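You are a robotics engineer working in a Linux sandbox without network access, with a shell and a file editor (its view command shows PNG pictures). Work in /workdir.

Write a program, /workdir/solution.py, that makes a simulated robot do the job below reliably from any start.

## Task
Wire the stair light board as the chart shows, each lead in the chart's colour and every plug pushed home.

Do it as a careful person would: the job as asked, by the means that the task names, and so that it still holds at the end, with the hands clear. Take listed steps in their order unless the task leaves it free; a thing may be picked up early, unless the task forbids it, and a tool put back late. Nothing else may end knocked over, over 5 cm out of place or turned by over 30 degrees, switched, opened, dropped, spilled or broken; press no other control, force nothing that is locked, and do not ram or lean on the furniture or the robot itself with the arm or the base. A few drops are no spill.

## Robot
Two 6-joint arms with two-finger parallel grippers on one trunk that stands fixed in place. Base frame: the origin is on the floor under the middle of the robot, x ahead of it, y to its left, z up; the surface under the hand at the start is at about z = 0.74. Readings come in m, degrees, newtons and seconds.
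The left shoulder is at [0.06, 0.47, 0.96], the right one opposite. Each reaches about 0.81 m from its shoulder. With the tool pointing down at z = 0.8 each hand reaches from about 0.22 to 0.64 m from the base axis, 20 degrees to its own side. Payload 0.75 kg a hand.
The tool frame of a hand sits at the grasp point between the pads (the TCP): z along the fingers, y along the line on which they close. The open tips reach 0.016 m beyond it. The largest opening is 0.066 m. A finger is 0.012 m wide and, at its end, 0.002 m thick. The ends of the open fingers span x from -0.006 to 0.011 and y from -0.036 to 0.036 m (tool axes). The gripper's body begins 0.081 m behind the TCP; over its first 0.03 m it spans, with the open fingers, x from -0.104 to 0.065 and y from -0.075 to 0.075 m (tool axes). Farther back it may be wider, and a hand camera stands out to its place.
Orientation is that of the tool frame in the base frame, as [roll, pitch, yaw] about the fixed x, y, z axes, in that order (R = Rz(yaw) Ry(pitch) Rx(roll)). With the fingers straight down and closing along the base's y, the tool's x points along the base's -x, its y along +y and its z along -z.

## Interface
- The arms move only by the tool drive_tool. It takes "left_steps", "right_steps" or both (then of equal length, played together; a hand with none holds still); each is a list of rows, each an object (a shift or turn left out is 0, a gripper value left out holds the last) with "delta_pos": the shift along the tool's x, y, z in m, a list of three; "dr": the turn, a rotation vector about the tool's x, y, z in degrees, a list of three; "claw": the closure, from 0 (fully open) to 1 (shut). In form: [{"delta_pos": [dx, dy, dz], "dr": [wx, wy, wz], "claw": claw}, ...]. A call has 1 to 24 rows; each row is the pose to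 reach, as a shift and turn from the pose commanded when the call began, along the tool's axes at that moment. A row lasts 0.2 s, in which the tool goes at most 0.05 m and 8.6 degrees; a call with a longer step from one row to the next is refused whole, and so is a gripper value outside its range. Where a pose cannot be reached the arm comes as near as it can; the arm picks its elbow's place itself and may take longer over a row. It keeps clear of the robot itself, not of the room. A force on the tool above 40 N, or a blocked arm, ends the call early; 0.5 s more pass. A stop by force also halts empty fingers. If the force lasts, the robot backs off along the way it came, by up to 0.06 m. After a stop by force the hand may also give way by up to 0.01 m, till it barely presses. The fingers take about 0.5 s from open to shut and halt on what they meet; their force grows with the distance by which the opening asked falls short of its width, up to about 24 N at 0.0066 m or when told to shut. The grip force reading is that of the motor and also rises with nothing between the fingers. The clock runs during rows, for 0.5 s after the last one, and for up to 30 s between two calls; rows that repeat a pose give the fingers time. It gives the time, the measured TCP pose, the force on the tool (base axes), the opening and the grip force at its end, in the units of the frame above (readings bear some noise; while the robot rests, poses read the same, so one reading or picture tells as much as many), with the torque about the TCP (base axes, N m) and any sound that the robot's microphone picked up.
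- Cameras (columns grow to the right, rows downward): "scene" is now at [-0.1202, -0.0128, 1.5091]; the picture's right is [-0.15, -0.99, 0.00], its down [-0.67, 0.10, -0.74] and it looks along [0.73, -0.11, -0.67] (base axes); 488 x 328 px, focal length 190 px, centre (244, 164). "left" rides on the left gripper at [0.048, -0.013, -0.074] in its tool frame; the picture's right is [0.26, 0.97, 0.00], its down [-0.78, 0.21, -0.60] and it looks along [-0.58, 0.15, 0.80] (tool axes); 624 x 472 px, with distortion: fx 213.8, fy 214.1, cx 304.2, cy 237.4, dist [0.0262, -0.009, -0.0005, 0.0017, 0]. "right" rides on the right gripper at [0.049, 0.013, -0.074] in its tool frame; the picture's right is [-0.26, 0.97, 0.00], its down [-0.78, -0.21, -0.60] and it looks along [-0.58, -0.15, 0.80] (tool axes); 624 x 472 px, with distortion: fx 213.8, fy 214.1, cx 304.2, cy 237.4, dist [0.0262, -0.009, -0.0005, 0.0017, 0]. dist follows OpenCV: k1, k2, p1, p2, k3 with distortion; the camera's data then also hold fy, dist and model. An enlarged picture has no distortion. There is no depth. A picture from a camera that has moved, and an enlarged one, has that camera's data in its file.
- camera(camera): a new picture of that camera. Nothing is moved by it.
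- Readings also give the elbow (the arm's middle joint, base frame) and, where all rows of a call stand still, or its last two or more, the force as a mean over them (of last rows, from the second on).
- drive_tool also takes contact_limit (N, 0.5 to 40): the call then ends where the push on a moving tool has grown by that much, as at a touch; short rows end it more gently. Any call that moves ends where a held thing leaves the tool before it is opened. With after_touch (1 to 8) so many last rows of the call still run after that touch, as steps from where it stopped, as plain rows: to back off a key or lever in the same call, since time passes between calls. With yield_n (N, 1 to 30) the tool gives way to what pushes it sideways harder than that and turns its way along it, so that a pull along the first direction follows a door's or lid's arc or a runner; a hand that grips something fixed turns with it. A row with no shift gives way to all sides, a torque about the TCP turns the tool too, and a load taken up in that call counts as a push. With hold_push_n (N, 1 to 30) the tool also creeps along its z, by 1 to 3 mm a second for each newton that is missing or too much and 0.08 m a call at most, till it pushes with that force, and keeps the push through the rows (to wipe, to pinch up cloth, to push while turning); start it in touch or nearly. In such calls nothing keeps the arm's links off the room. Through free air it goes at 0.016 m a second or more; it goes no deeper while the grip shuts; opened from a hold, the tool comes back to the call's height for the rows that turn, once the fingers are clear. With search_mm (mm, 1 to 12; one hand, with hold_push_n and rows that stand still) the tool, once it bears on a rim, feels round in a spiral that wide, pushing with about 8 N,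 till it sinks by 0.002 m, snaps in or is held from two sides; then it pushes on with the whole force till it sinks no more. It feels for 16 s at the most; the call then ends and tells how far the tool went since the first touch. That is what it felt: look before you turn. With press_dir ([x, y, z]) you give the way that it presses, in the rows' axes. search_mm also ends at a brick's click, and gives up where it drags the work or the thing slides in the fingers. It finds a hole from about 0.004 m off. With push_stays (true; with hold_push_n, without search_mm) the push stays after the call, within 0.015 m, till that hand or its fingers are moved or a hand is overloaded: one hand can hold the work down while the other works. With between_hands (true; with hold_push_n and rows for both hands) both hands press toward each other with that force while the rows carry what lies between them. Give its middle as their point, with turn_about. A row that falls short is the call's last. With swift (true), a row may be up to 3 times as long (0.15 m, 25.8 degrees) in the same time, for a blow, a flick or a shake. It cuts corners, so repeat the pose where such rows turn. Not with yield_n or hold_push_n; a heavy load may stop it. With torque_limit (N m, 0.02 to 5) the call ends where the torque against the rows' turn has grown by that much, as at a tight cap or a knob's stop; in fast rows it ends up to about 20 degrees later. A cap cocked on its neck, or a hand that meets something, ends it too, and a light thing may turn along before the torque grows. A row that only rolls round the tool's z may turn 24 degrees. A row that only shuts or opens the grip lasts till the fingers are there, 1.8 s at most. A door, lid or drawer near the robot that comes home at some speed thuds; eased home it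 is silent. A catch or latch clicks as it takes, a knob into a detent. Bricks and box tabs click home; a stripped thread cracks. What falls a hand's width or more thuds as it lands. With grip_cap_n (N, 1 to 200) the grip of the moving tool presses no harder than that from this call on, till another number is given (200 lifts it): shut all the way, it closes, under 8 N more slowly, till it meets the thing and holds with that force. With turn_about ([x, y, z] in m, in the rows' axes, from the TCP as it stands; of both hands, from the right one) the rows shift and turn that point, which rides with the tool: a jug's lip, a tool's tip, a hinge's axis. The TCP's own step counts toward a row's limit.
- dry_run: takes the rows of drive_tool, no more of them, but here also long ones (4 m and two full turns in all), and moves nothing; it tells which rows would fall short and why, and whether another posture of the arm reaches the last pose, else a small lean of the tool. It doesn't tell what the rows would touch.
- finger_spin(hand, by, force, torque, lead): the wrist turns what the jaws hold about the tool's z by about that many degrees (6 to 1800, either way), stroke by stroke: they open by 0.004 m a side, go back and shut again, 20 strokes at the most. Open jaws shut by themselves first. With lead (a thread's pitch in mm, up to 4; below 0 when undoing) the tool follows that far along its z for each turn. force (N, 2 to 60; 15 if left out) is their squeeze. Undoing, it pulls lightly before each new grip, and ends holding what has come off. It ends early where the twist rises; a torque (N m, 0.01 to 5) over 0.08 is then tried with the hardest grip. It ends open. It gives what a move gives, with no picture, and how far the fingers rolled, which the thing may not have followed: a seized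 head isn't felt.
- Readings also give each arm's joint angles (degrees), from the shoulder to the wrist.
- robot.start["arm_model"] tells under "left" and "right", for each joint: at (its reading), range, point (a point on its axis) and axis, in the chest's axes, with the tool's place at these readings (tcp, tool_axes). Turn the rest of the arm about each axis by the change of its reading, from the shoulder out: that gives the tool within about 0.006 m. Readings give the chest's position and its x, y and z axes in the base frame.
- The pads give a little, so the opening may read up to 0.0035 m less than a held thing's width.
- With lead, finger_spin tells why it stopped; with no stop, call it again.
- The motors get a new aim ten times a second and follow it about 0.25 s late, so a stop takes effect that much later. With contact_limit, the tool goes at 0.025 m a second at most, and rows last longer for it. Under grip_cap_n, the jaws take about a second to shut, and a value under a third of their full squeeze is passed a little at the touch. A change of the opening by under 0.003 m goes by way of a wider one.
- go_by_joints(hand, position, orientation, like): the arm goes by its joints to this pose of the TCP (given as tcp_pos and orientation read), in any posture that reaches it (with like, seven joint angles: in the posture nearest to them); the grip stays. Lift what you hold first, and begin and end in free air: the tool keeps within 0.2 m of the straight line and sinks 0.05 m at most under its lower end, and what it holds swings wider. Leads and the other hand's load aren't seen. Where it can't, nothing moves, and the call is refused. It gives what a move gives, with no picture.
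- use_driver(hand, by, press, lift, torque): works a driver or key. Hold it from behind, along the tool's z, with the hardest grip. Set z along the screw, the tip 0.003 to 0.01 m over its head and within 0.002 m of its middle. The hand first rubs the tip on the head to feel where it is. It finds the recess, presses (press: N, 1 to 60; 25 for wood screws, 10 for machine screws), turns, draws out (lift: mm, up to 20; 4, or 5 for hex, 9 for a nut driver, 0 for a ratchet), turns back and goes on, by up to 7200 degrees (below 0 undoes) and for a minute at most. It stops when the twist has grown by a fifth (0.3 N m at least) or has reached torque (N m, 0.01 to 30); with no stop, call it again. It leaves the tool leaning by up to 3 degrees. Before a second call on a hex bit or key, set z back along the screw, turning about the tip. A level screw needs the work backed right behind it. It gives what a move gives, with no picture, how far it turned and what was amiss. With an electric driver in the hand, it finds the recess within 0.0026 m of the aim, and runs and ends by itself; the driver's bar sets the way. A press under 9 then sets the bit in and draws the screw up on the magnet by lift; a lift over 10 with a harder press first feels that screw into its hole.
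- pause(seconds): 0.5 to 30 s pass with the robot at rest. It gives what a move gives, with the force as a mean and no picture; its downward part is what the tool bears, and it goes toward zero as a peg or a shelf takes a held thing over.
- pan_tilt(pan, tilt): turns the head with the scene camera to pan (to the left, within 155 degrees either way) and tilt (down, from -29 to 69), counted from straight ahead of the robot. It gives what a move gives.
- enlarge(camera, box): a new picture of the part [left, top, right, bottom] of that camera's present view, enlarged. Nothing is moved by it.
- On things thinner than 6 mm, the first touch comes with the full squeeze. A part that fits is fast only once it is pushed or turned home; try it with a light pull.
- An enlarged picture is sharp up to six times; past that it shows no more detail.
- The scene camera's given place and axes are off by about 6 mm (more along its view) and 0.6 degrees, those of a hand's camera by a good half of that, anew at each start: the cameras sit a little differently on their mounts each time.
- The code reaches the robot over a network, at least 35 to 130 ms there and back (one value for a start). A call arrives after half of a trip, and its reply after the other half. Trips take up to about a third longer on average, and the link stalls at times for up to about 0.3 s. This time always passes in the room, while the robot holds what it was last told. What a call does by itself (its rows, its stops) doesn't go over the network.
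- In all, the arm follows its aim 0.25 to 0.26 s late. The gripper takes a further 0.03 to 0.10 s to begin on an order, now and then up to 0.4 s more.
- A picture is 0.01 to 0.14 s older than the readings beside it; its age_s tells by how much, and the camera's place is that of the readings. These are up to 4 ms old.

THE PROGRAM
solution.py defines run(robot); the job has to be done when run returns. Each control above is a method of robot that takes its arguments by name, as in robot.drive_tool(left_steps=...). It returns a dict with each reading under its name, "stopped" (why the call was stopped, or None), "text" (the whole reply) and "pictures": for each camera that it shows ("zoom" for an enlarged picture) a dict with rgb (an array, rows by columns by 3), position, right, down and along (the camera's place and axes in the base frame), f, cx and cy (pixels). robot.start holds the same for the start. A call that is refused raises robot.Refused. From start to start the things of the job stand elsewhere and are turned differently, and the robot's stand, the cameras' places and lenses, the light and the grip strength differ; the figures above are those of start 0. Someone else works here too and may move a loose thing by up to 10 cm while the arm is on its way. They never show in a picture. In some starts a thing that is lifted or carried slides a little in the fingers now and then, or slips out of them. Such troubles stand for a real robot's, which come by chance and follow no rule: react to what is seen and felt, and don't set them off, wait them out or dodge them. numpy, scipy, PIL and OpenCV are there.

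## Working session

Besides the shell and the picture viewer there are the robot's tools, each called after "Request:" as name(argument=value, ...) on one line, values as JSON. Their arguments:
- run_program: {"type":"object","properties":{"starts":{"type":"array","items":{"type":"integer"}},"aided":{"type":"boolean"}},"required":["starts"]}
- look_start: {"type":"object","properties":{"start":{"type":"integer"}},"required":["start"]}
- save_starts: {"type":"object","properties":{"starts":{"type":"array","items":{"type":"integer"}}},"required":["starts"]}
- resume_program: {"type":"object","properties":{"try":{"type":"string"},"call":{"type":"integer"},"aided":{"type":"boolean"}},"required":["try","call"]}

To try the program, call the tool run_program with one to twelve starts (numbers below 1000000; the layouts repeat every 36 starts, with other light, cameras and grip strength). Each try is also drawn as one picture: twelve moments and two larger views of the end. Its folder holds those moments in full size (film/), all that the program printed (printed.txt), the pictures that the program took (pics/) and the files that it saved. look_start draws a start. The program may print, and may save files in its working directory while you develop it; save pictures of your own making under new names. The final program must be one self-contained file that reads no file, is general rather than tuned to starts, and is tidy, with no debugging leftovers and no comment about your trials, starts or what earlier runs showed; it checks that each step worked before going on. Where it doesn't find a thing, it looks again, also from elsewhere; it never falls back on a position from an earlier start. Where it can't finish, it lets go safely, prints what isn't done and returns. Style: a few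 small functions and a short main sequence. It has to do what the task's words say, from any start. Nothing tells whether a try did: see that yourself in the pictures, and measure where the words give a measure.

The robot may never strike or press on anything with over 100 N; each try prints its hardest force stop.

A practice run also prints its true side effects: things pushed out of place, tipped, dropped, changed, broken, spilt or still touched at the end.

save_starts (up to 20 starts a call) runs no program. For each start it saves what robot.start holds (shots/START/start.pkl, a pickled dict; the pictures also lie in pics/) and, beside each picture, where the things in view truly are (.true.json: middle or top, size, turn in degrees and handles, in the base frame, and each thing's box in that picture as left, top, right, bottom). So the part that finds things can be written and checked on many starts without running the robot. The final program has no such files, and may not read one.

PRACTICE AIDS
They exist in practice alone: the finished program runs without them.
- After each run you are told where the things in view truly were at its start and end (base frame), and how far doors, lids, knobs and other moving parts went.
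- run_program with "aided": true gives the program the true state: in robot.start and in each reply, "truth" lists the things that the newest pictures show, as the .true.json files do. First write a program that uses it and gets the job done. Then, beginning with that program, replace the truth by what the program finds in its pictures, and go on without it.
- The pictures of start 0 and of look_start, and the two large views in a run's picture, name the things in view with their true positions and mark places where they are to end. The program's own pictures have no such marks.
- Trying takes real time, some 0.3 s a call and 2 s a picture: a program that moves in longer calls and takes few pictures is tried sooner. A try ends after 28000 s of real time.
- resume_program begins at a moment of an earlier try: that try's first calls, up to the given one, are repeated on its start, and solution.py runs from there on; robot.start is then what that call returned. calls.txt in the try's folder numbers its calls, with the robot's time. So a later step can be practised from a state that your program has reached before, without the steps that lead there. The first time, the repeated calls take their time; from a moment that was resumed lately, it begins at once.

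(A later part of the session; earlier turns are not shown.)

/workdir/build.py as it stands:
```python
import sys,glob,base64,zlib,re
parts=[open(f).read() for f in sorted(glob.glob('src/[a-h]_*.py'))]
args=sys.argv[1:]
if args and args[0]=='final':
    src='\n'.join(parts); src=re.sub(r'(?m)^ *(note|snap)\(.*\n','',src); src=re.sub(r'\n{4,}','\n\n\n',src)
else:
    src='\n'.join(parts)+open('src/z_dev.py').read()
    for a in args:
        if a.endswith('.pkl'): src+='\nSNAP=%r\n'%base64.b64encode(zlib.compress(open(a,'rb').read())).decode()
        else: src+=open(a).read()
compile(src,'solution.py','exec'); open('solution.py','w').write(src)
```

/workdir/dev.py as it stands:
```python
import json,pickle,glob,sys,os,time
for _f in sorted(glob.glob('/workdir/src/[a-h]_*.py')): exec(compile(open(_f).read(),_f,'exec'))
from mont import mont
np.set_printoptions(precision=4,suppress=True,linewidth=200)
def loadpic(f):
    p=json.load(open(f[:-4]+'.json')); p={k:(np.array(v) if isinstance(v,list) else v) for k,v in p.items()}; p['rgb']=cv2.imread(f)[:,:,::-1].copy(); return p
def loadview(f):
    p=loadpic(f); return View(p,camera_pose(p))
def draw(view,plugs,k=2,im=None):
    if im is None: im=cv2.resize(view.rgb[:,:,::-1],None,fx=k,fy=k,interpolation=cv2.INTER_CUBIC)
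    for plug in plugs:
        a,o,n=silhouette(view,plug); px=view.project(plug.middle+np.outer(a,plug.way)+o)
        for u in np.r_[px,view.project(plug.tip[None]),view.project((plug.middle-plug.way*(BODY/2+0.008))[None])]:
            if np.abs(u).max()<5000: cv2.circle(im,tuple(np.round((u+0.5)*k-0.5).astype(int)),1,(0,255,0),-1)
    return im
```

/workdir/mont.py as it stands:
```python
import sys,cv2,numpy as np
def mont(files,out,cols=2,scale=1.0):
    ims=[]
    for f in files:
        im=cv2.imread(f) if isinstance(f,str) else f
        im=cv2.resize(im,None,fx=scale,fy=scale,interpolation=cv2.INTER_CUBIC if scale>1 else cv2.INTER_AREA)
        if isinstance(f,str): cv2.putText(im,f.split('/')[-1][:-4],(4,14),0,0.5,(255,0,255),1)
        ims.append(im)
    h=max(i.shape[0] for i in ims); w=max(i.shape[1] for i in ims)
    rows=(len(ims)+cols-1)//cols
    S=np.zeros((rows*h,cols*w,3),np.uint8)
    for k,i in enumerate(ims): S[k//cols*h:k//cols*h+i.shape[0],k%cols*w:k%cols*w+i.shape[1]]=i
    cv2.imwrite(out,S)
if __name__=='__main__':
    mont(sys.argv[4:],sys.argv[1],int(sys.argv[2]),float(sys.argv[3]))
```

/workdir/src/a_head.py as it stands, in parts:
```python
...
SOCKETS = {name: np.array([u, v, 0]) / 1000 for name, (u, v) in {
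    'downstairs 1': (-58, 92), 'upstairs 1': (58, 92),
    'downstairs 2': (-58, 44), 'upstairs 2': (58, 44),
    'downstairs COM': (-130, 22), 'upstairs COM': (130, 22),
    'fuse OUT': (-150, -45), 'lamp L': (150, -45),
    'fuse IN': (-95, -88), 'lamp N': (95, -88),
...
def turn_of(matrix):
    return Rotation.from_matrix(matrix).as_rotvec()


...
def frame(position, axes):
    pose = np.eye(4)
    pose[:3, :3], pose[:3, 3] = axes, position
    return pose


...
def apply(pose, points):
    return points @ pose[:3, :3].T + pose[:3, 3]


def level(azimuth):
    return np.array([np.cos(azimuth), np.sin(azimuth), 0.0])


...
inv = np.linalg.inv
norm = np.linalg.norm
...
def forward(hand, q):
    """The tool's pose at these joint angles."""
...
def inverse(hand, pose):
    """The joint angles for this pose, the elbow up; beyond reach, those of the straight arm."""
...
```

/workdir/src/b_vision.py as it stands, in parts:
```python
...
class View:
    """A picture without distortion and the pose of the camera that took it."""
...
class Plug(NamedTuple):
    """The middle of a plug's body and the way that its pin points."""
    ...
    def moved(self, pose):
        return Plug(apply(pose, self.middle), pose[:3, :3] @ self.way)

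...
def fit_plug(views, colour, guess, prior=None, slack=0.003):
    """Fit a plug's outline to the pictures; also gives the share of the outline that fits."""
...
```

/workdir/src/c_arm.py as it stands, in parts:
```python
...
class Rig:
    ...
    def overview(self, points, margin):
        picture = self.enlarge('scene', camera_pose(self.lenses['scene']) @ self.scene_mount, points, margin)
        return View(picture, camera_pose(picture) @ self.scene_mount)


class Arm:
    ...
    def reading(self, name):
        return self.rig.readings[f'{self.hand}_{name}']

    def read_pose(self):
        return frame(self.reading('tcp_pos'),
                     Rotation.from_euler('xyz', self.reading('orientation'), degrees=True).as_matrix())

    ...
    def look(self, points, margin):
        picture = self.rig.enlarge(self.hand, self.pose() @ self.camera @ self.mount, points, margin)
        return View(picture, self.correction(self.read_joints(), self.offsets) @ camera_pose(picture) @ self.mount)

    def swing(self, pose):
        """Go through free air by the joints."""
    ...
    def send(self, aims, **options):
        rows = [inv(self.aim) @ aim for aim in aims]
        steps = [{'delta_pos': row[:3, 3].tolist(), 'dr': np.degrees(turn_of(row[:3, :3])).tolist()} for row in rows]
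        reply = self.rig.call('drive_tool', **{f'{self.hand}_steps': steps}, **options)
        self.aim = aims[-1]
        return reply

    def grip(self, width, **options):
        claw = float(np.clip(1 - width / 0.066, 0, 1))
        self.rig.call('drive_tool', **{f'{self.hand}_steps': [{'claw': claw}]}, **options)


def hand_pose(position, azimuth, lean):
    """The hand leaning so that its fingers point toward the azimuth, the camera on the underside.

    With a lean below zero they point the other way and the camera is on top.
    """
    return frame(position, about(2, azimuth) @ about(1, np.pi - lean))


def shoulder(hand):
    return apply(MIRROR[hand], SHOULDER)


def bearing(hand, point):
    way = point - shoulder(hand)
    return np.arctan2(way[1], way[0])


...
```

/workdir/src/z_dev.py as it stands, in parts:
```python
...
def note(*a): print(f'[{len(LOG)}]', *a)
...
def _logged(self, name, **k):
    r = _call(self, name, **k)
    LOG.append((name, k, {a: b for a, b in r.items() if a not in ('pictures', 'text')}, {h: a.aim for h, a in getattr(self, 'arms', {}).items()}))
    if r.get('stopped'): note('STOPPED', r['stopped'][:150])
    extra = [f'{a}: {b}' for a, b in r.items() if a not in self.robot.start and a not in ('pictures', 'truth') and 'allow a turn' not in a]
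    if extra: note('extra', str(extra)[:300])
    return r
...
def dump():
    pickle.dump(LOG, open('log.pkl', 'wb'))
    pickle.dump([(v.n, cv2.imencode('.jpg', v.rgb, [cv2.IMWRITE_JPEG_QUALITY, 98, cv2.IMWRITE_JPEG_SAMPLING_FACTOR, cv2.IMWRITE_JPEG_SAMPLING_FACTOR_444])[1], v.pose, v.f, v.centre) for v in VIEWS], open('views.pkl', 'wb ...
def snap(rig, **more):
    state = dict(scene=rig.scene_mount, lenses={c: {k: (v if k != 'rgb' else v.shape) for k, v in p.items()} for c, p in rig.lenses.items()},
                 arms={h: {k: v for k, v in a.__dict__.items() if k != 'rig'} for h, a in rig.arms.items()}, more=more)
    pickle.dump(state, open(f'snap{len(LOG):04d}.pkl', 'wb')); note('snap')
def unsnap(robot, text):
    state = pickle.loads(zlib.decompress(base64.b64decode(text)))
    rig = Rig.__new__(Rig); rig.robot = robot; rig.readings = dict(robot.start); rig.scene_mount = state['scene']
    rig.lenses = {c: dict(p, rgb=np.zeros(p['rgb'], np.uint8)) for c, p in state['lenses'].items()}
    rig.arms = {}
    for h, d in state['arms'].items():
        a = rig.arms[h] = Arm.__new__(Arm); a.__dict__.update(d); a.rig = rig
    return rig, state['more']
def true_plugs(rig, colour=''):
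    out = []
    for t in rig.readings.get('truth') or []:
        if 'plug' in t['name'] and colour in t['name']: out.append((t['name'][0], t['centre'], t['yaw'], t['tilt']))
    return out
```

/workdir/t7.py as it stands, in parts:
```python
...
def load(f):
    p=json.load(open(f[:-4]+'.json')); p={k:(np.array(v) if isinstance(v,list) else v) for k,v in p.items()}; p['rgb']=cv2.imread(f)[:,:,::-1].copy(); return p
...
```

```bash
cd /workdir; cat > t9.py <<'E'
exec(open('dev.py').read())
L=pickle.load(open('runs/009_start6/log.pkl','rb'))
print(L[126][2]['stopped']); print([k for k in L[126][2]])
for i in range(41,119):
    n,k,r,a=L[i]; q=np.degrees(inverse('left',a['left'])); qr=np.delete(r['left_joint angles'],2)
    P=frame(r['left_tcp_pos'],Rotation.from_euler('xyz',r['left_orientation'],degrees=True).as_matrix()); qp=np.degrees(inverse('left',P))
    j=(i-41)//13
    print(j,'%.2f %.2f %.2f'%(q[j],qp[j],qp[j]-q[j]),(qp-q).round(2),r['left_force'], round(r['time_s'],1))
E
python3 t9.py
```

```text
stopped in row 1 (left hand): the force on the tool passed its limit at 40 N (the readings are from after the stop); the commanded pose is now the measured one
['stopped', 'time_s', 'left_tcp_pos', 'left_orientation', 'left_force', 'left_wrist_torque', 'left_width', 'left_gripper_force', 'left_joint angles', 'left_elbow', 'right_tcp_pos', 'right_orientation', 'right_force', 'right_wrist_torque', 'right_width', 'right_gripper_force', 'right_joint angles', 'right_elbow', "left joints allow a turn about the tool's z of", 'chest position', 'chest axes', 'head pan, tilt', 'stops so far', 'stopped in row 1 (left hand)', 'truth']
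0 41.98 44.03 2.04 [ 2.04  0.38  0.81  0.35 -0.11 -0.39] [0.3, 1.2, 1.9] 67.9
0 43.98 44.06 0.07 [ 0.07  0.41  0.76 -0.08 -0.08 -0.33] [-4.2, 3.4, 1.6] 68.7
0 44.28 44.17 -0.11 [-0.11  0.4   0.78  0.17 -0.21 -0.34] [-2.4, 3.0, 2.8] 69.6
0 43.98 43.86 -0.12 [-0.12  0.45  0.77  0.22 -0.21 -0.41] [-6.0, 4.7, 1.7] 70.4
0 43.68 43.64 -0.04 [-0.04  0.51  0.64 -0.75  0.05  0.64] [-6.0, 4.1, 1.3] 71.2
0 43.38 43.28 -0.10 [-0.1   0.43  0.72 -0.72 -0.03  0.5 ] [-4.0, 3.6, 2.6] 72.1
0 43.08 42.88 -0.20 [-0.2   0.45  0.6  -0.68 -0.01  0.45] [-6.0, 4.9, 1.7] 73.0
0 42.78 42.57 -0.21 [-0.21  0.49  0.5  -0.8   0.12  0.58] [-5.6, 4.4, 2.4] 73.8
0 42.48 42.61 0.12 [ 0.12  0.47  0.53 -0.76  0.02  0.63] [-4.5, 4.2, 2.8] 74.6
0 42.78 42.98 0.19 [ 0.19  0.5   0.53 -0.09 -0.08 -0.1 ] [-2.8, 2.6, 2.1] 75.5
0 43.08 43.13 0.05 [ 0.05  0.49  0.51  0.21  0.13 -0.24] [-1.6, 2.3, 1.8] 76.3
0 43.38 43.49 0.10 [ 0.1   0.53  0.46 -0.59  0.07  0.55] [-6.4, 5.9, 2.2] 77.2
0 43.68 42.03 -1.66 [-1.66  0.48  0.53 -0.15  0.11 -0.21] [-0.4, 2.1, 2.4] 78.0
1 31.86 31.83 -0.04 [ 0.03 -0.04  0.47 -0.19 -0.03  0.11] [4.4, -3.4, -5.6] 78.9
1 29.86 31.63 1.77 [ 0.01  1.77  0.45 -0.12  0.07 -0.18] [3.6, -3.6, -4.6] 79.7
1 29.56 31.61 2.04 [ 0.01  2.04  0.49  0.12  0.03 -0.53] [1.7, -3.6, -3.7] 80.6
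1 29.86 31.59 1.73 [ 0.01  1.73  0.47 -0.14  0.03 -0.02] [2.3, -2.6, -3.3] 81.6
1 30.16 31.60 1.44 [ 0.04  1.44  0.45  0.11 -0.15 -0.41] [2.3, -1.3, -0.1] 82.5
1 30.46 31.62 1.16 [ 0.04  1.16  0.4   0.19  0.07 -0.46] [-2.7, 1.4, 0.3] 83.3
1 30.76 31.61 0.85 [ 0.04  0.85  0.4  -0.22 -0.01  0.29] [-1.4, 1.7, 2.1] 84.1
1 31.06 31.89 0.82 [ 0.01  0.82  0.38 -0.24  0.05  0.01] [-4.7, 3.6, 2.2] 85.0
1 31.36 31.88 0.52 [ 0.01  0.52  0.44 -0.13 -0.02 -0.24] [-0.3, 0.1, 0.7] 85.8
1 31.06 31.86 0.80 [ 0.    0.8   0.42 -0.6   0.03  0.31] [-3.5, 2.3, -0.8] 86.7
1 30.76 31.86 1.10 [-0.    1.1   0.4  -0.43  0.05 -0.09] [1.9, -1.7, -1.0] 87.5
1 30.46 31.84 1.37 [ 0.01  1.37  0.34 -0.96  0.02  0.6 ] [-2.2, 1.5, -4.2] 88.4
1 30.16 32.23 2.07 [ 0.01  2.07  0.32 -0.   -0.04 -0.26] [-2.3, 2.1, 2.7] 89.2
2 95.04 93.82 -1.22 [ 0.02  0.47 -1.22 -0.53  0.05  0.34] [-5.3, 5.4, 2.7] 90.1
2 93.04 93.27 0.23 [ 0.03  0.49  0.23 -0.69  0.02  0.63] [-5.7, 4.4, 2.3] 90.9
2 92.74 93.27 0.53 [-0.02  0.51  0.53  0.19  0.1  -0.72] [1.9, -0.6, 2.8] 91.8
2 93.04 93.46 0.42 [-0.03  0.51  0.42  0.39  0.12 -0.48] [1.7, -1.1, 2.5] 92.6
2 93.34 93.48 0.13 [-0.02  0.54  0.13 -0.54  0.15  0.33] [-2.5, 0.8, 1.8] 93.5
2 93.64 93.88 0.24 [-0.03  0.54  0.24 -0.14  0.13 -0.16] [1.2, -1.4, 1.8] 94.3
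2 93.94 94.37 0.42 [-0.02  0.55  0.42 -0.42 -0.    0.42] [1.5, -1.1, 1.4] 95.2
2 94.24 94.35 0.11 [-0.04  0.58  0.11 -0.39  0.11  0.11] [1.0, -1.5, 2.4] 96.1
2 94.54 94.33 -0.22 [-0.03  0.59 -0.22 -0.82  0.06  0.67] [-3.2, 2.2, 1.2] 96.9
2 94.24 94.35 0.11 [-0.06  0.61  0.11 -0.34  0.09 -0.03] [-1.1, 0.5, 2.3] 97.8
2 93.94 94.24 0.30 [-0.03  0.62  0.3  -0.68  0.04  0.46] [-5.5, 5.2, 0.9] 98.6
2 93.64 94.05 0.41 [ 0.01  0.59  0.41 -0.2  -0.03  0.01] [-5.7, 4.1, 1.3] 99.5
2 93.34 94.74 1.40 [-0.02  0.62  1.4  -0.18  0.11 -0.01] [0.5, -0.8, 2.5] 100.3
3 69.91 71.27 1.37 [-0.03  0.63 -0.02  1.37 -0.01  0.38] [3.2, -2.2, 1.5] 101.2
3 71.91 72.36 0.46 [-0.    0.63  0.27  0.46 -0.26 -0.36] [3.6, -1.4, 1.6] 102.0
3 72.21 72.27 0.06 [-0.02  0.61  0.34  0.06 -0.25 -0.26] [0.3, -0.3, 0.7] 102.8
3 71.91 71.51 -0.39 [-0.01  0.67  0.25 -0.39  0.09  0.09] [-3.6, 1.9, 1.2] 103.7
3 71.61 71.62 0.01 [-0.    0.67  0.29  0.01 -0.03 -0.01] [0.2, -0.6, 0.5] 104.5
3 71.31 71.24 -0.07 [ 0.04  0.67  0.29 -0.07 -0.11  0.01] [-1.9, 2.3, 1.0] 105.3
3 71.01 71.20 0.20 [ 0.01  0.7   0.25  0.2   0.01 -0.24] [-2.1, 1.3, 0.6] 106.2
3 70.71 71.06 0.35 [ 0.04  0.68  0.28  0.35 -0.1  -0.3 ] [2.5, -2.1, 1.0] 107.0
3 70.41 71.11 0.71 [ 0.03  0.69  0.31  0.71 -0.1  -0.37] [2.7, -2.3, 1.0] 107.9
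3 70.71 70.63 -0.08 [ 0.01  0.66  0.4  -0.08 -0.1   0.13] [-2.8, 1.7, 0.3] 108.7
3 71.01 70.48 -0.52 [-0.02  0.7   0.32 -0.52  0.14  0.26] [-1.7, 2.2, 1.3] 109.5
3 71.31 71.04 -0.26 [ 0.01  0.66  0.44 -0.26 -0.04  0.16] [-0.7, 1.2, 0.7] 110.4
3 71.61 70.19 -1.42 [-0.01  0.68  0.36 -1.42 -0.03 -0.09] [0.7, -0.2, 1.0] 111.2
4 30.82 32.43 1.61 [ 0.03  0.67  0.44 -0.22  1.61  0.13] [-2.7, 2.2, 0.8] 112.1
4 32.82 33.04 0.22 [-0.04  0.74  0.31 -0.46  0.22  0.18] [-2.6, 0.8, 1.6] 112.9
4 33.12 33.00 -0.11 [-0.02  0.74  0.32 -0.06 -0.11 -0.02] [-1.1, 0.5, 1.7] 113.8
4 32.82 32.59 -0.23 [ 0.02  0.7   0.33 -0.36 -0.23  0.34] [-1.7, 0.1, 0.5] 114.6
4 32.52 32.59 0.07 [ 0.01  0.72  0.32 -0.36  0.07  0.33] [-1.7, 1.7, 1.3] 115.5
4 32.22 32.19 -0.03 [-0.02  0.74  0.33 -0.03 -0.03 -0.04] [-0.2, 1.4, -0.5] 116.4
4 31.92 31.69 -0.23 [ 0.01  0.73  0.34  0.29 -0.23 -0.29] [-0.1, 0.7, 1.4] 117.3
4 31.62 31.31 -0.30 [-0.02  0.73  0.3   0.15 -0.3  -0.18] [-0.6, 1.6, 0.6] 118.1
4 31.32 31.27 -0.05 [-0.    0.71  0.36 -0.37 -0.05  0.31] [0.5, -1.0, -0.1] 119.0
4 31.62 31.71 0.09 [-0.02  0.75  0.36 -0.24  0.09 -0.03] [0.2, -0.2, 1.6] 119.8
4 31.92 31.70 -0.22 [-0.01  0.75  0.38 -0.2  -0.22 -0.06] [0.0, -0.2, -0.6] 120.7
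4 32.22 32.45 0.23 [ 0.01  0.76  0.34 -0.23  0.23  0.13] [-3.7, 2.3, 0.4] 121.5
4 32.52 30.71 -1.81 [ 0.02  0.75  0.32 -0.22 -1.81  0.06] [3.4, -1.9, 0.8] 122.4
5 -97.70 -96.14 1.56 [-0.    0.74  0.39  0.02 -0.14  1.56] [-1.1, 1.0, 1.2] 123.2
5 -95.70 -95.97 -0.27 [ 0.03  0.74  0.39  0.24 -0.22 -0.27] [3.0, -1.1, 1.1] 124.1
5 -95.40 -95.54 -0.15 [ 0.01  0.76  0.44 -0.23 -0.24 -0.15] [-2.5, 0.5, -0.1] 124.9
5 -95.70 -96.30 -0.61 [ 0.02  0.78  0.43 -0.05 -0.16 -0.61] [-1.5, 0.3, 1.1] 125.8
5 -96.00 -96.27 -0.28 [ 0.    0.79  0.41 -0.09 -0.05 -0.28] [-2.9, 3.0, 2.1] 126.6
5 -96.30 -96.64 -0.34 [ 0.    0.74  0.42  0.04 -0.03 -0.34] [-0.8, 0.3, 1.9] 127.5
5 -96.60 -96.56 0.03 [ 0.01  0.74  0.42 -0.35 -0.06  0.03] [-0.2, 0.7, 0.8] 128.4
5 -96.90 -97.17 -0.28 [-0.01  0.8   0.35  0.04 -0.02 -0.28] [0.6, 0.5, 2.0] 129.2
5 -97.20 -97.20 -0.00 [-0.01  0.82  0.35  0.06 -0.02 -0.  ] [0.6, 0.2, 1.3] 130.1
5 -96.90 -97.27 -0.37 [-0.01  0.81  0.37  0.29 -0.07 -0.37] [0.3, -0.1, 1.1] 130.9
5 -96.60 -97.18 -0.59 [-0.02  0.82  0.35  0.27 -0.03 -0.59] [-0.7, 0.8, 1.3] 131.8
5 -96.30 -96.60 -0.31 [-0.01  0.83  0.33  0.22  0.07 -0.31] [-2.2, 1.0, 0.3] 132.7
5 -96.00 -97.97 -1.98 [ 0.    0.81  0.37  0.11 -0.02 -1.98] [-0.2, 0.9, 0.5] 133.6
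```

```bash
cd /workdir; cat >> dev.py <<'E'
def loadviews(d):
    out=[]
    for n,j,pose,f,c in pickle.load(open(d+'/views.pkl','rb')):
        v=View.__new__(View); v.rgb=cv2.imdecode(j,1); v.pose=pose; v.f=f; v.centre=c; v.n=n; out.append(v)
    return out
def sheet(ims,name,cols=3,w=624):
    ims=[cv2.resize(i,(w,int(w*i.shape[0]/i.shape[1])),interpolation=cv2.INTER_AREA) for i in ims]
    h=max(i.shape[0] for i in ims); S=np.zeros((h*((len(ims)+cols-1)//cols),w*cols,3),np.uint8)
    for k,i in enumerate(ims): S[h*(k//cols):h*(k//cols)+i.shape[0],w*(k%cols):w*(k%cols)+w]=i
    cv2.imwrite(name,S)
def label(im,t):
    im=np.ascontiguousarray(im); cv2.putText(im,str(t),(5,int(im.shape[1]/25)),0,im.shape[1]/800,(255,0,255),max(1,im.shape[1]//400)); return im
E
python3 - <<'E'
exec(open('/workdir/dev.py').read())
V=loadviews('/workdir/runs/009_start6')
print([(v.n,round(v.f),v.rgb.shape) for v in V if v.n>140])
sheet([label(v.rgb[:,:,::-1],v.n) for v in V if v.n in (150,152,167,169,184,186)],'/workdir/v/a.png',3,560)
E
```

```text
[(142, 847, (471, 624, 3)), (147, 864, (471, 624, 3)), (150, 807, (471, 624, 3)), (152, 807, (471, 624, 3)), (159, 806, (471, 624, 3)), (164, 857, (471, 624, 3)), (167, 835, (471, 624, 3)), (169, 835, (471, 624, 3)), (176, 847, (471, 624, 3)), (181, 870, (471, 624, 3)), (184, 830, (471, 624, 3)), (186, 830, (471, 624, 3))]
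```

View /workdir/v/a.png

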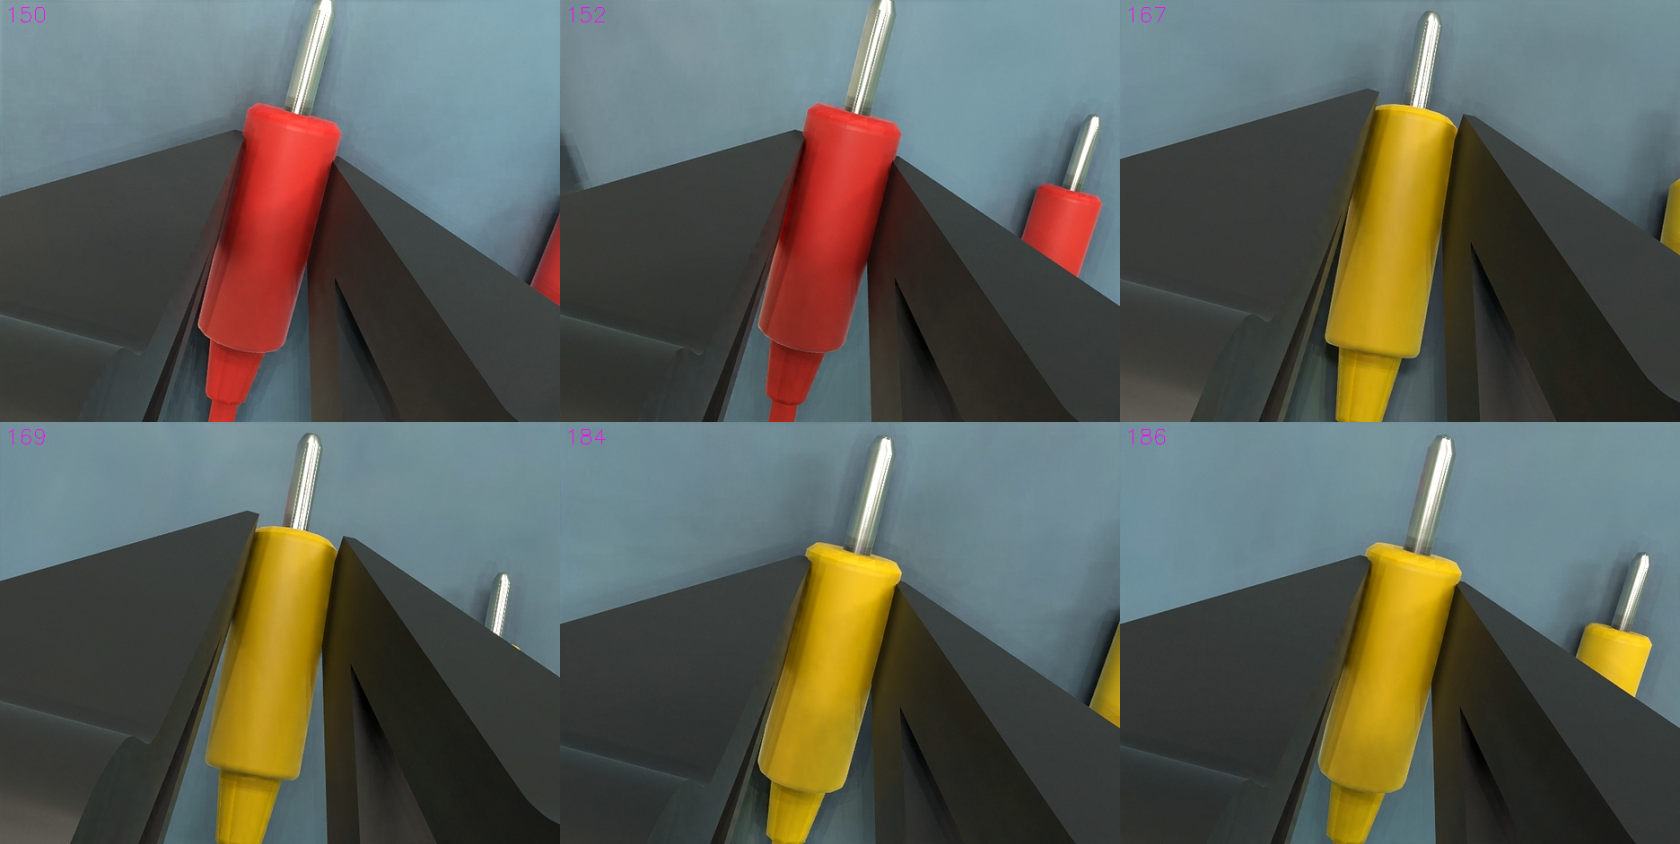

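```bash
cd /workdir; cat >> dev.py <<'E'
def jac(hand,q):
    P=forward(hand,q); J=np.zeros((6,6))
    for j in range(6):
        Q=forward(hand,q+1e-5*np.eye(6)[j]); J[:3,j]=(Q[:3,3]-P[:3,3])/1e-5; J[3:,j]=turn_of(Q[:3,:3]@P[:3,:3].T)/1e-5
    return J
def rpose(r,h): return frame(r[h+'_tcp_pos'],Rotation.from_euler('xyz',r[h+'_orientation'],degrees=True).as_matrix())
E
cat > t9.py <<'E'
exec(open('dev.py').read())
L=pickle.load(open('runs/009_start6/log.pkl','rb'))
X=[];T=[]
for i in range(41,119):
    r=L[i][2]; a=L[i+1][3]; q=inverse('left',a['left']); qp=inverse('left',rpose(r,'left'))
    X.append(np.degrees(qp-q)); T.append(jac('left',qp).T@np.r_[r['left_force'],r['left_wrist_torque']])
X=np.array(X);T=np.array(T)
for j in range(6):
    k=np.polyfit(X[:,j],T[:,j],1); print(j,k,np.corrcoef(X[:,j],T[:,j])[0,1],X[:,j].std(),T[:,j].std(), 'lag range',X[:,j].min().round(2),X[:,j].max().round(2))
print(np.c_[X[13:39,1],T[13:39,1],X[13:39,2],T[13:39,2]].round(2))
print(np.c_[X[:13,0],T[:13,0],X[39:52,3],T[39:52,3],X[52:65,4],T[52:65,4],X[65:78,5],T[65:78,5]].round(2))
for i in list(range(5,38,2))+list(range(119,126)):
    n,k,r,_=L[i]; a=L[i+1][3]
    if n=='go_by_joints':
        h=k['hand']; q=inverse(h,a[h]); qp=inverse(h,rpose(r,h)); qb=inverse(h,rpose(L[i-1][2],h))
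        print(h[0],np.degrees(qp-q).round(2),np.degrees(q-qb).round(0),(jac(h,qp).T@np.r_[r[h+'_force'],r[h+'_wrist_torque']]).round(2))
E
python3 t9.py
```

```text
0 [0.5144 0.1837] 0.08685276104657583 0.07365843994127787 0.4362646960661678 lag range -0.25 0.26
1 [ 2.1414 -1.959 ] 0.842598389582686 0.3241419256254894 0.8237881720842215 lag range 0.37 2.07
2 [ 2.5745 -0.8335] 0.5608260405870661 0.20230671964796096 0.9287145348669945 lag range -0.3 0.81
3 [0.199  0.0041] 0.45300007377335283 0.3644764515205486 0.16011299849653324 lag range -0.96 0.65
4 [0.5444 0.2161] 0.20784446143853402 0.13951344546661726 0.36545400457607446 lag range -0.52 0.37
5 [ 0.0654 -0.0075] 0.31563669404066486 0.3568314830965817 0.07391215730513645 lag range -0.89 0.67
[[ 1.96  2.73  0.47  0.32]
 [ 2.07  2.15  0.45  0.05]
 [ 1.74  1.71  0.49  0.12]
 [ 1.43  1.6   0.47  0.14]
 [ 1.14 -0.06  0.45 -0.66]
 [ 0.86 -0.05  0.4   0.67]
 [ 0.55 -0.89  0.4   0.04]
 [ 0.52 -0.75  0.38  1.03]
 [ 0.82 -0.37  0.44 -0.16]
 [ 1.1   0.72  0.42  1.48]
 [ 1.4   0.37  0.4  -0.41]
 [ 1.67  2.54  0.34  2.25]
 [ 0.37 -1.16  0.32  0.1 ]
 [ 0.47 -0.89  0.78  1.36]
 [ 0.49 -0.75  0.53  1.33]
 [ 0.51 -1.71  0.23 -1.52]
 [ 0.51 -1.54  0.12 -1.46]
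 [ 0.54 -0.99 -0.17 -0.08]
 [ 0.54 -1.26 -0.06 -1.28]
 [ 0.55 -0.96  0.12 -1.07]
 [ 0.58 -1.45 -0.19 -1.33]
 [ 0.59 -0.33  0.08  0.78]
 [ 0.61 -1.15  0.41 -0.41]
 [ 0.62  0.14  0.6   2.  ]
 [ 0.59 -0.19  0.71  1.63]
 [ 0.62 -1.56 -0.3  -1.23]]
[[ 0.04 -0.29 -0.63  0.22 -0.39  0.17 -0.44  0.05]
 [-0.23  0.79  0.16  0.18 -0.08  0.23 -0.57 -0.09]
 [ 0.19  0.3   0.36  0.1   0.19  0.5   0.15  0.05]
 [ 0.18  0.9  -0.09  0.01  0.07  0.57 -0.31 -0.09]
 [ 0.26  1.21  0.31  0.16  0.37  0.43  0.02 -0.02]
 [ 0.2   0.68  0.23 -0.01  0.27  0.24 -0.04 -0.05]
 [ 0.1   0.74  0.5  -0.08  0.07  0.33  0.33 -0.08]
 [ 0.09  0.84  0.65  0.34 -0.    0.32  0.02 -0.07]
 [-0.18  0.73  0.41  0.32 -0.35 -0.13 -0.3  -0.05]
 [-0.11  0.24 -0.38 -0.06 -0.21 -0.23 -0.67 -0.09]
 [-0.25  0.09 -0.82 -0.2  -0.52 -0.19 -0.89 -0.11]
 [-0.2   0.71 -0.56 -0.15 -0.07  0.38 -0.61  0.02]
 [ 0.04 -0.38  0.28  0.15 -0.11 -0.35 -0.28 -0.08]]Traceback (most recent call last):
  File "/workdir/t9.py", line 15, in <module>
    h=k['hand']; q=inverse(h,a[h]); qp=inverse(h,rpose(r,h)); qb=inverse(h,rpose(L[i-1][2],h))
                                                                           ~~~~~^^^^^^^^^^^^^
  File "<string>", line 33, in rpose
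KeyError: 'left_tcp_pos'
```

```bash
cd /workdir; python3 - <<'E'
s=open('src/z_dev.py').read()
s=s.replace("and 'allow a turn' not in a]","and not any(w in a for w in ('allow a turn','mean force','stops so far','times; it has','stopped in row','taken'))]")
s=s.replace("{h: a.aim for h, a in getattr(self, 'arms', {}).items()}","{h: a.aim.copy() for h, a in getattr(self, 'arms', {}).items()}")
open('src/z_dev.py','w').write(s)
E
cat > src/x_mot.py <<'E'
KP=np.array([43,265,227,10.4,37,10.4])
def jac(hand,q):
    P=forward(hand,q); J=np.zeros((6,6))
    for j in range(6):
        Q=forward(hand,q+1e-5*np.eye(6)[j]); J[:3,j]=(Q[:3,3]-P[:3,3])/1e-5; J[3:,j]=turn_of(Q[:3,:3]@P[:3,:3].T)/1e-5
    return J
def qread(arm): return inverse(arm.hand,arm.read_pose())
def qaim(arm): return inverse(arm.hand,arm.aim)
def follow(arm,qs,step=0.04,**k):
    aims=[]; q0=qaim(arm)
    for q in qs:
        n=1
        while True:
            P=[forward(arm.hand,q0+(q-q0)*i/n) for i in range(n+1)]
            D=[inv(a)@b for a,b in zip(P,P[1:])]
            if max(max(norm(d[:3,3])/step,norm(turn_of(d[:3,:3]))/0.14) for d in D)<=1: break
            n+=1
        aims+=P[1:]; q0=q
    for i in range(0,len(aims),24):
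        r=arm.send(aims[i:i+24],**k)
        if r['stopped']: arm.aim=arm.read_pose(); return r
    return r
def lag(arm): return qread(arm)-qaim(arm)
def reach(arm,poses,step=0.04,**k):
    l=lag(arm)
    return follow(arm,[inverse(arm.hand,p)-arm.offsets-l for p in poses],step,**k)
def up(P,h): return frame(P[:3,3]+[0,0,h],P[:3,:3])
def rep(arm,*a): note(*a,'pos',(arm.pose()[:3,3]*1000).round(1),'lag',np.degrees(lag(arm)).round(2),'F',arm.reading('force'),arm.reading('wrist_torque'),'w',arm.reading('width'))
E
cat > src/e7.py <<'E'
def run(robot):
  try:
    rig,m=unsnap(robot,SNAP); board=m['board']; arm=rig.arms['left']
    az=np.radians(-102-90); g=Plug(np.array([0.4538,0.286,0.746]),level(az))
    R=hand_pose([0,0,0],az+np.pi,-np.radians(40)); R[:3,3]=g.middle-0.012*R[:3,2]
    arm.grip(0.03); arm.swing(up(R,0.1)); reach(arm,[up(R,0.04)])
    g,s=fit_plug([arm.look(g.middle,0.035)],'yellow',g,prior=lambda p:[(p.middle[2]-0.746)*1000,p.way[2]*50]); note(g,s)
    R[:3,3]=g.middle-0.012*R[:3,2]
    for h in (0.02,0.012,0.008,0.006,0.004,0.002,0,-0.002,-0.004):
        reach(arm,[up(R,h)],0.01); rep(arm,h,(R[:3,3]*1000).round(1))
    arm.grip(0); rep(arm,'grip')
    v=arm.look(g.middle,0.03); g2,s=fit_plug([v],'yellow',g,prior=lambda p:[(p.middle[2]-0.746)*10000,p.way[2]*500]); note(g2,s)
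    held=g2.moved(inv(arm.pose())); note('held',held)
    reach(arm,[up(R,0.05),up(R,0.1),up(R,0.2)]); rep(arm,'lifted')
    S=apply(board,SOCKETS['downstairs 1']); note('S',S,norm((S-shoulder('left'))[:2]))
    th=np.arctan2(held.way[0],held.way[2]); P=hand_pose([0,0,0],bearing('left',S),th); P[:3,3]=S-P[:3,:3]@held.tip
    note(np.degrees(inverse('left',P)))
    P=hand_pose([0,0,0],bearing('left',S)+0.3,th); P[:3,3]=S-P[:3,:3]@held.tip
    note(np.degrees(inverse('left',P)))
    reach(arm,[up(P,0.18)]); rep(arm,'over'); rig.overview(S,0.2)
    reach(arm,[up(P,0.12),up(P,0.06),up(P,0.025)]); rep(arm,'low',(P[:3,3]*1000).round(1)); rig.overview(S,0.2)
    for h in (0.018,0.012,0.008,0.005,0.003):
        reach(arm,[up(P,h)],0.01); rep(arm,h); arm.look(np.array([S,apply(arm.pose(),held.middle)]),0.022)
    note(true_plugs(rig,'yellow'))
    snap(rig,board=board,held=held,P=P,S=S)
  finally: dump()
E
python3 build.py src/x_mot.py src/e7.py runs/009_start6/snap0040.pkl; sed -n 38,43p runs/009_start6/calls.txt | cut -c1-150
```

```text
38 55.9 s enlarge
39 58.8 s go_by_joints
40 59.0 s enlarge
41 67.0 s go_by_joints
42 67.9 s drive_tool
43 68.7 s drive_tool
```

Request:
resume_program(try="009_start6", call=40, aided=true)

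```text
start 6: the program crashed; ended at 86 s after 30 calls; force stops 0; side effects: yellow lead b is still touched; picture: runs/010_start6/film.png
truly, at the start (base frame, m): red lead middle [0.453, 0.177, 0.743]; red plug middle [0.387, 0.224, 0.746], turned -118.0 degrees; red plug middle [0.368, 0.187, 0.746], turned -118.0 degrees; red lead middle [0.461, -0.352, 0.743]; red plug middle [0.385, -0.316, 0.746], turned -101.0 degrees; red plug middle [0.377, -0.357, 0.746], turned -101.0 degrees; yellow lead middle [0.531, 0.29, 0.743]; yellow plug middle [0.457, 0.328, 0.746], turned -102.0 degrees; yellow plug middle [0.448, 0.287, 0.746], turned -102.0 degrees; yellow lead middle [0.381, -0.285, 0.743]; yellow plug middle [0.302, -0.261, 0.746], turned -95.0 degrees; yellow plug middle [0.298, -0.303, 0.746], turned -95.0 degrees; red lead middle [0.558, 0.443, 0.743]; blue lead middle [0.554, -0.483, 0.743]; blue plug middle [0.477, -0.449, 0.746], turned -128.0 degrees; wiring board middle [0.378, -0.033, 0.767], turned -89.0 degrees
truly, at the end (base frame, m): red lead middle [0.453, 0.177, 0.743]; red plug middle [0.387, 0.224, 0.746], turned -118.0 degrees; red plug middle [0.368, 0.187, 0.746], turned -118.0 degrees; red lead middle [0.461, -0.352, 0.743]; red plug middle [0.385, -0.316, 0.746], turned -101.0 degrees; red plug middle [0.377, -0.357, 0.746], turned -101.0 degrees; yellow lead middle [0.525, -0.005, 0.821]; yellow plug middle [0.514, 0.043, 0.751], turned 173.0 degrees; yellow plug middle [0.468, 0.03, 0.804], turned -121.0 degrees; yellow lead middle [0.381, -0.285, 0.743]; yellow plug middle [0.302, -0.261, 0.746], turned -95.0 degrees; yellow plug middle [0.298, -0.303, 0.746], turned -95.0 degrees; blue lead middle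 [0.554, -0.483, 0.743]; wiring board middle [0.378, -0.033, 0.767], turned -89.0 degrees; wiring chart middle [0.703, -0.035, 0.873], turned -76.0 degrees
rip pos [463.9 285.4 755.3] lag [-0.36 -0.39  0.33 -0.2   1.41  0.45] F [-5.2, 2.6, 17.2] [0.17, 0.42, 0.0] w 0.0102
[15] Plug(middle=array([0.4544, 0.2875, 0.7453]), way=array([-0.979 ,  0.2038,  0.0001])) 0.7125
[15] held Plug(middle=array([0.0012, 0.    , 0.0139]), way=array([ 0.7689, -0.0042,  0.6393]))
[16] extra ['left hand out of reach, approached as far as the arm can: row 7 (row 7: joint 5 at its end (1 is at the shoulder); short by 0.019 m and 0.0 degrees)']
[16] lifted pos [463.6 280.2 910.8] lag [-0.1   2.4   3.66 -0.37 -3.71 -0.5 ] F [9.2, -3.9, -2.3] [0.11, -0.01, -0.03] w 0.0102
[16] S [0.4739 0.0254 0.7764] 0.6073947559944991
[16] [  47.0339   38.4093   97.0512  179.8982    5.7193 -179.9072]
[16] [ 53.1515  39.7259  94.2788 -95.7845  17.7956 111.4623]
[17] over pos [ 469.9   31.7 1000. ] lag [ 0.07  2.81  2.58 -2.78 -2.21  3.72] F [7.9, -10.8, 0.2] [0.1, 0.14, 0.21] w 0.0102
[19] low [465.3  30.5 816.2] pos [477.9  24.8 862.1] lag [ 0.13  2.49  0.51 -5.73 -0.05  6.66] F [-1.3, -0.1, 2.8] [0.09, -0.08, 0.27] w 0.0102
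[21] 0.018 pos [467.5  29.9 835.3] lag [ 0.18  2.71  0.37 -8.23  0.55  8.89] F [0.6, -1.6, 2.4] [0.08, -0.1, 0.3] w 0.0102
[23] 0.012 pos [464.3  29.4 828.8] lag [ 0.26  2.62  0.47 -8.75  0.35  9.43] F [0.3, -0.5, 2.3] [0.15, -0.2, 0.14] w 0.0102
[25] 0.008 pos [464.   30.9 821.3] lag [ 0.23  2.77  0.59 -8.34  0.02  8.61] F [-2.8, 2.2, 4.4] [-0.05, 0.13, 0.04] w 0.0102
[27] 0.005 pos [464.7  31.  820.9] lag [ 0.17  2.67  0.73 -7.86 -0.22  8.35] F [-1.4, 2.8, 3.1] [-0.13, 0.21, -0.12] w 0.0102
[29] 0.003 pos [465.4  32.7 817.3] lag [ 0.1   2.73  0.88 -7.19 -0.06  7.82] F [-3.5, 5.0, 4.3] [-0.13, 0.23, -0.15] w 0.0102
[30] [('y', [0.514, 0.043, 0.751], 173.0, 69), ('y', [0.468, 0.03, 0.804], -121.0, 1), ('y', [0.302, -0.261, 0.746], -95.0, 90), ('y', [0.298, -0.303, 0.746], -95.0, 90)]
Traceback (most recent call last):
  File "solution.py", line 604, in run
    snap(rig,board=board,held=held,P=P,S=S)
    ~~~~^^^^^^^^^^^^^^^^^^^^^^^^^^^^^^^^^^^
  File "solution.py", line 538, in snap
    pickle.dump(state, open(f'snap{len(LOG):04d}.pkl', 'wb')); note('snap')
    ~~~~~~~~~~~^^^^^^^^^^^^^^^^^^^^^^^^^^^^^^^^^^^^^^^^^^^^^^
_pickle.PicklingError: Can't pickle <class '<run_path>.Plug'>: import of module '<run_path>' failed
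```

```bash
cd /workdir; head -14 runs/010_start6/printed.txt | cut -c1-200; cat > show.py <<'E'
exec(open('/workdir/dev.py').read())
d=glob.glob('/workdir/runs/'+sys.argv[1]+'*')[0]; V=loadviews(d)
if len(sys.argv)<3: print([v.n for v in V])
else:
    ns=[int(x) for x in sys.argv[2].split(',')]; cols=int(sys.argv[3]) if len(sys.argv)>3 else 3; w=int(sys.argv[4]) if len(sys.argv)>4 else 500
    sheet([label(v.rgb[:,:,::-1],v.n) for v in V if v.n in ns],'/workdir/v/a.png',cols,w)
E
python3 show.py 010; python3 show.py 010 15,18,20,22,26,30
```

```text
[4] Plug(middle=array([0.4548, 0.2856, 0.7446]), way=array([-0.9786,  0.2055, -0.0134])) 0.875
[5] 0.02 [462.3 284.  753.8] pos [462.7 283.1 774.6] lag [ 0.21  0.12  0.84  0.05 -0.15  0.32] F [-5.4, 1.4, 2.7] [0.14, 0.24, -0.05] w 0.0303
[6] 0.012 [462.3 284.  753.8] pos [462.  284.3 765.6] lag [ 0.11 -0.15  1.37  0.21 -0.59  0.14] F [-9.6, 3.8, 3.4] [-0.05, 0.09, 0.02] w 0.0303
[7] 0.008 [462.3 284.  753.8] pos [462.6 284.5 760.2] lag [ 0.07  0.12  1.16  0.13 -0.59 -0.04] F [-14.3, 5.0, 3.0] [-0.12, -0.19, 0.05] w 0.0303
[8] 0.006 [462.3 284.  753.8] pos [462.7 284.5 760.2] lag [ 0.03  0.18  0.98  0.06 -0.41 -0.2 ] F [-10.5, 5.1, 3.6] [-0.07, -0.04, 0.02] w 0.0303
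[9] 0.004 [462.3 284.  753.8] pos [462.1 284.8 758.3] lag [-0.05  0.23  0.88  0.06 -0.12 -0.29] F [-11.6, 4.9, 4.7] [0.01, 0.16, 0.01] w 0.0303
[10] 0.002 [462.3 284.  753.8] pos [462.2 284.6 755.5] lag [-0.11  0.54  0.48  0.08  0.33 -0.37] F [-11.5, 5.5, 3.8] [0.04, 0.19, -0.02] w 0.0303
[11] 0 [462.3 284.  753.8] pos [462.7 284.4 755.1] lag [-0.17  0.6   0.15  0.08  0.76  0.04] F [7.2, -1.8, 8.0] [0.11, 0.42, -0.04] w 0.0302
[12] -0.002 [462.3 284.  753.8] pos [462.5 284.6 754.9] lag [-0.24  0.27  0.22  0.06  1.07  0.43] F [8.2, -2.5, 11.0] [0.21, 0.43, -0.01] w 0.0302
[13] -0.004 [462.3 284.  753.8] pos [462.6 284.6 754.9] lag [-0.28 -0.29  0.35 -0.01  1.58  0.78] F [-5.2, 2.7, 18.0] [0.17, 0.49, 0.18] w 0.0302
[14] grip pos [463.9 285.4 755.3] lag [-0.36 -0.39  0.33 -0.2   1.41  0.45] F [-5.2, 2.6, 17.2] [0.17, 0.42, 0.0] w 0.0102
[15] Plug(middle=array([0.4544, 0.2875, 0.7453]), way=array([-0.979 ,  0.2038,  0.0001])) 0.7125
[15] held Plug(middle=array([0.0012, 0.    , 0.0139]), way=array([ 0.7689, -0.0042,  0.6393]))
[16] extra ['left hand out of reach, approached as far as the arm can: row 7 (row 7: joint 5 at its end (1 is at the shoulder); short by 0.019 m and 0.0 degrees)']
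[4, 15, 18, 20, 22, 24, 26, 28, 30]
```

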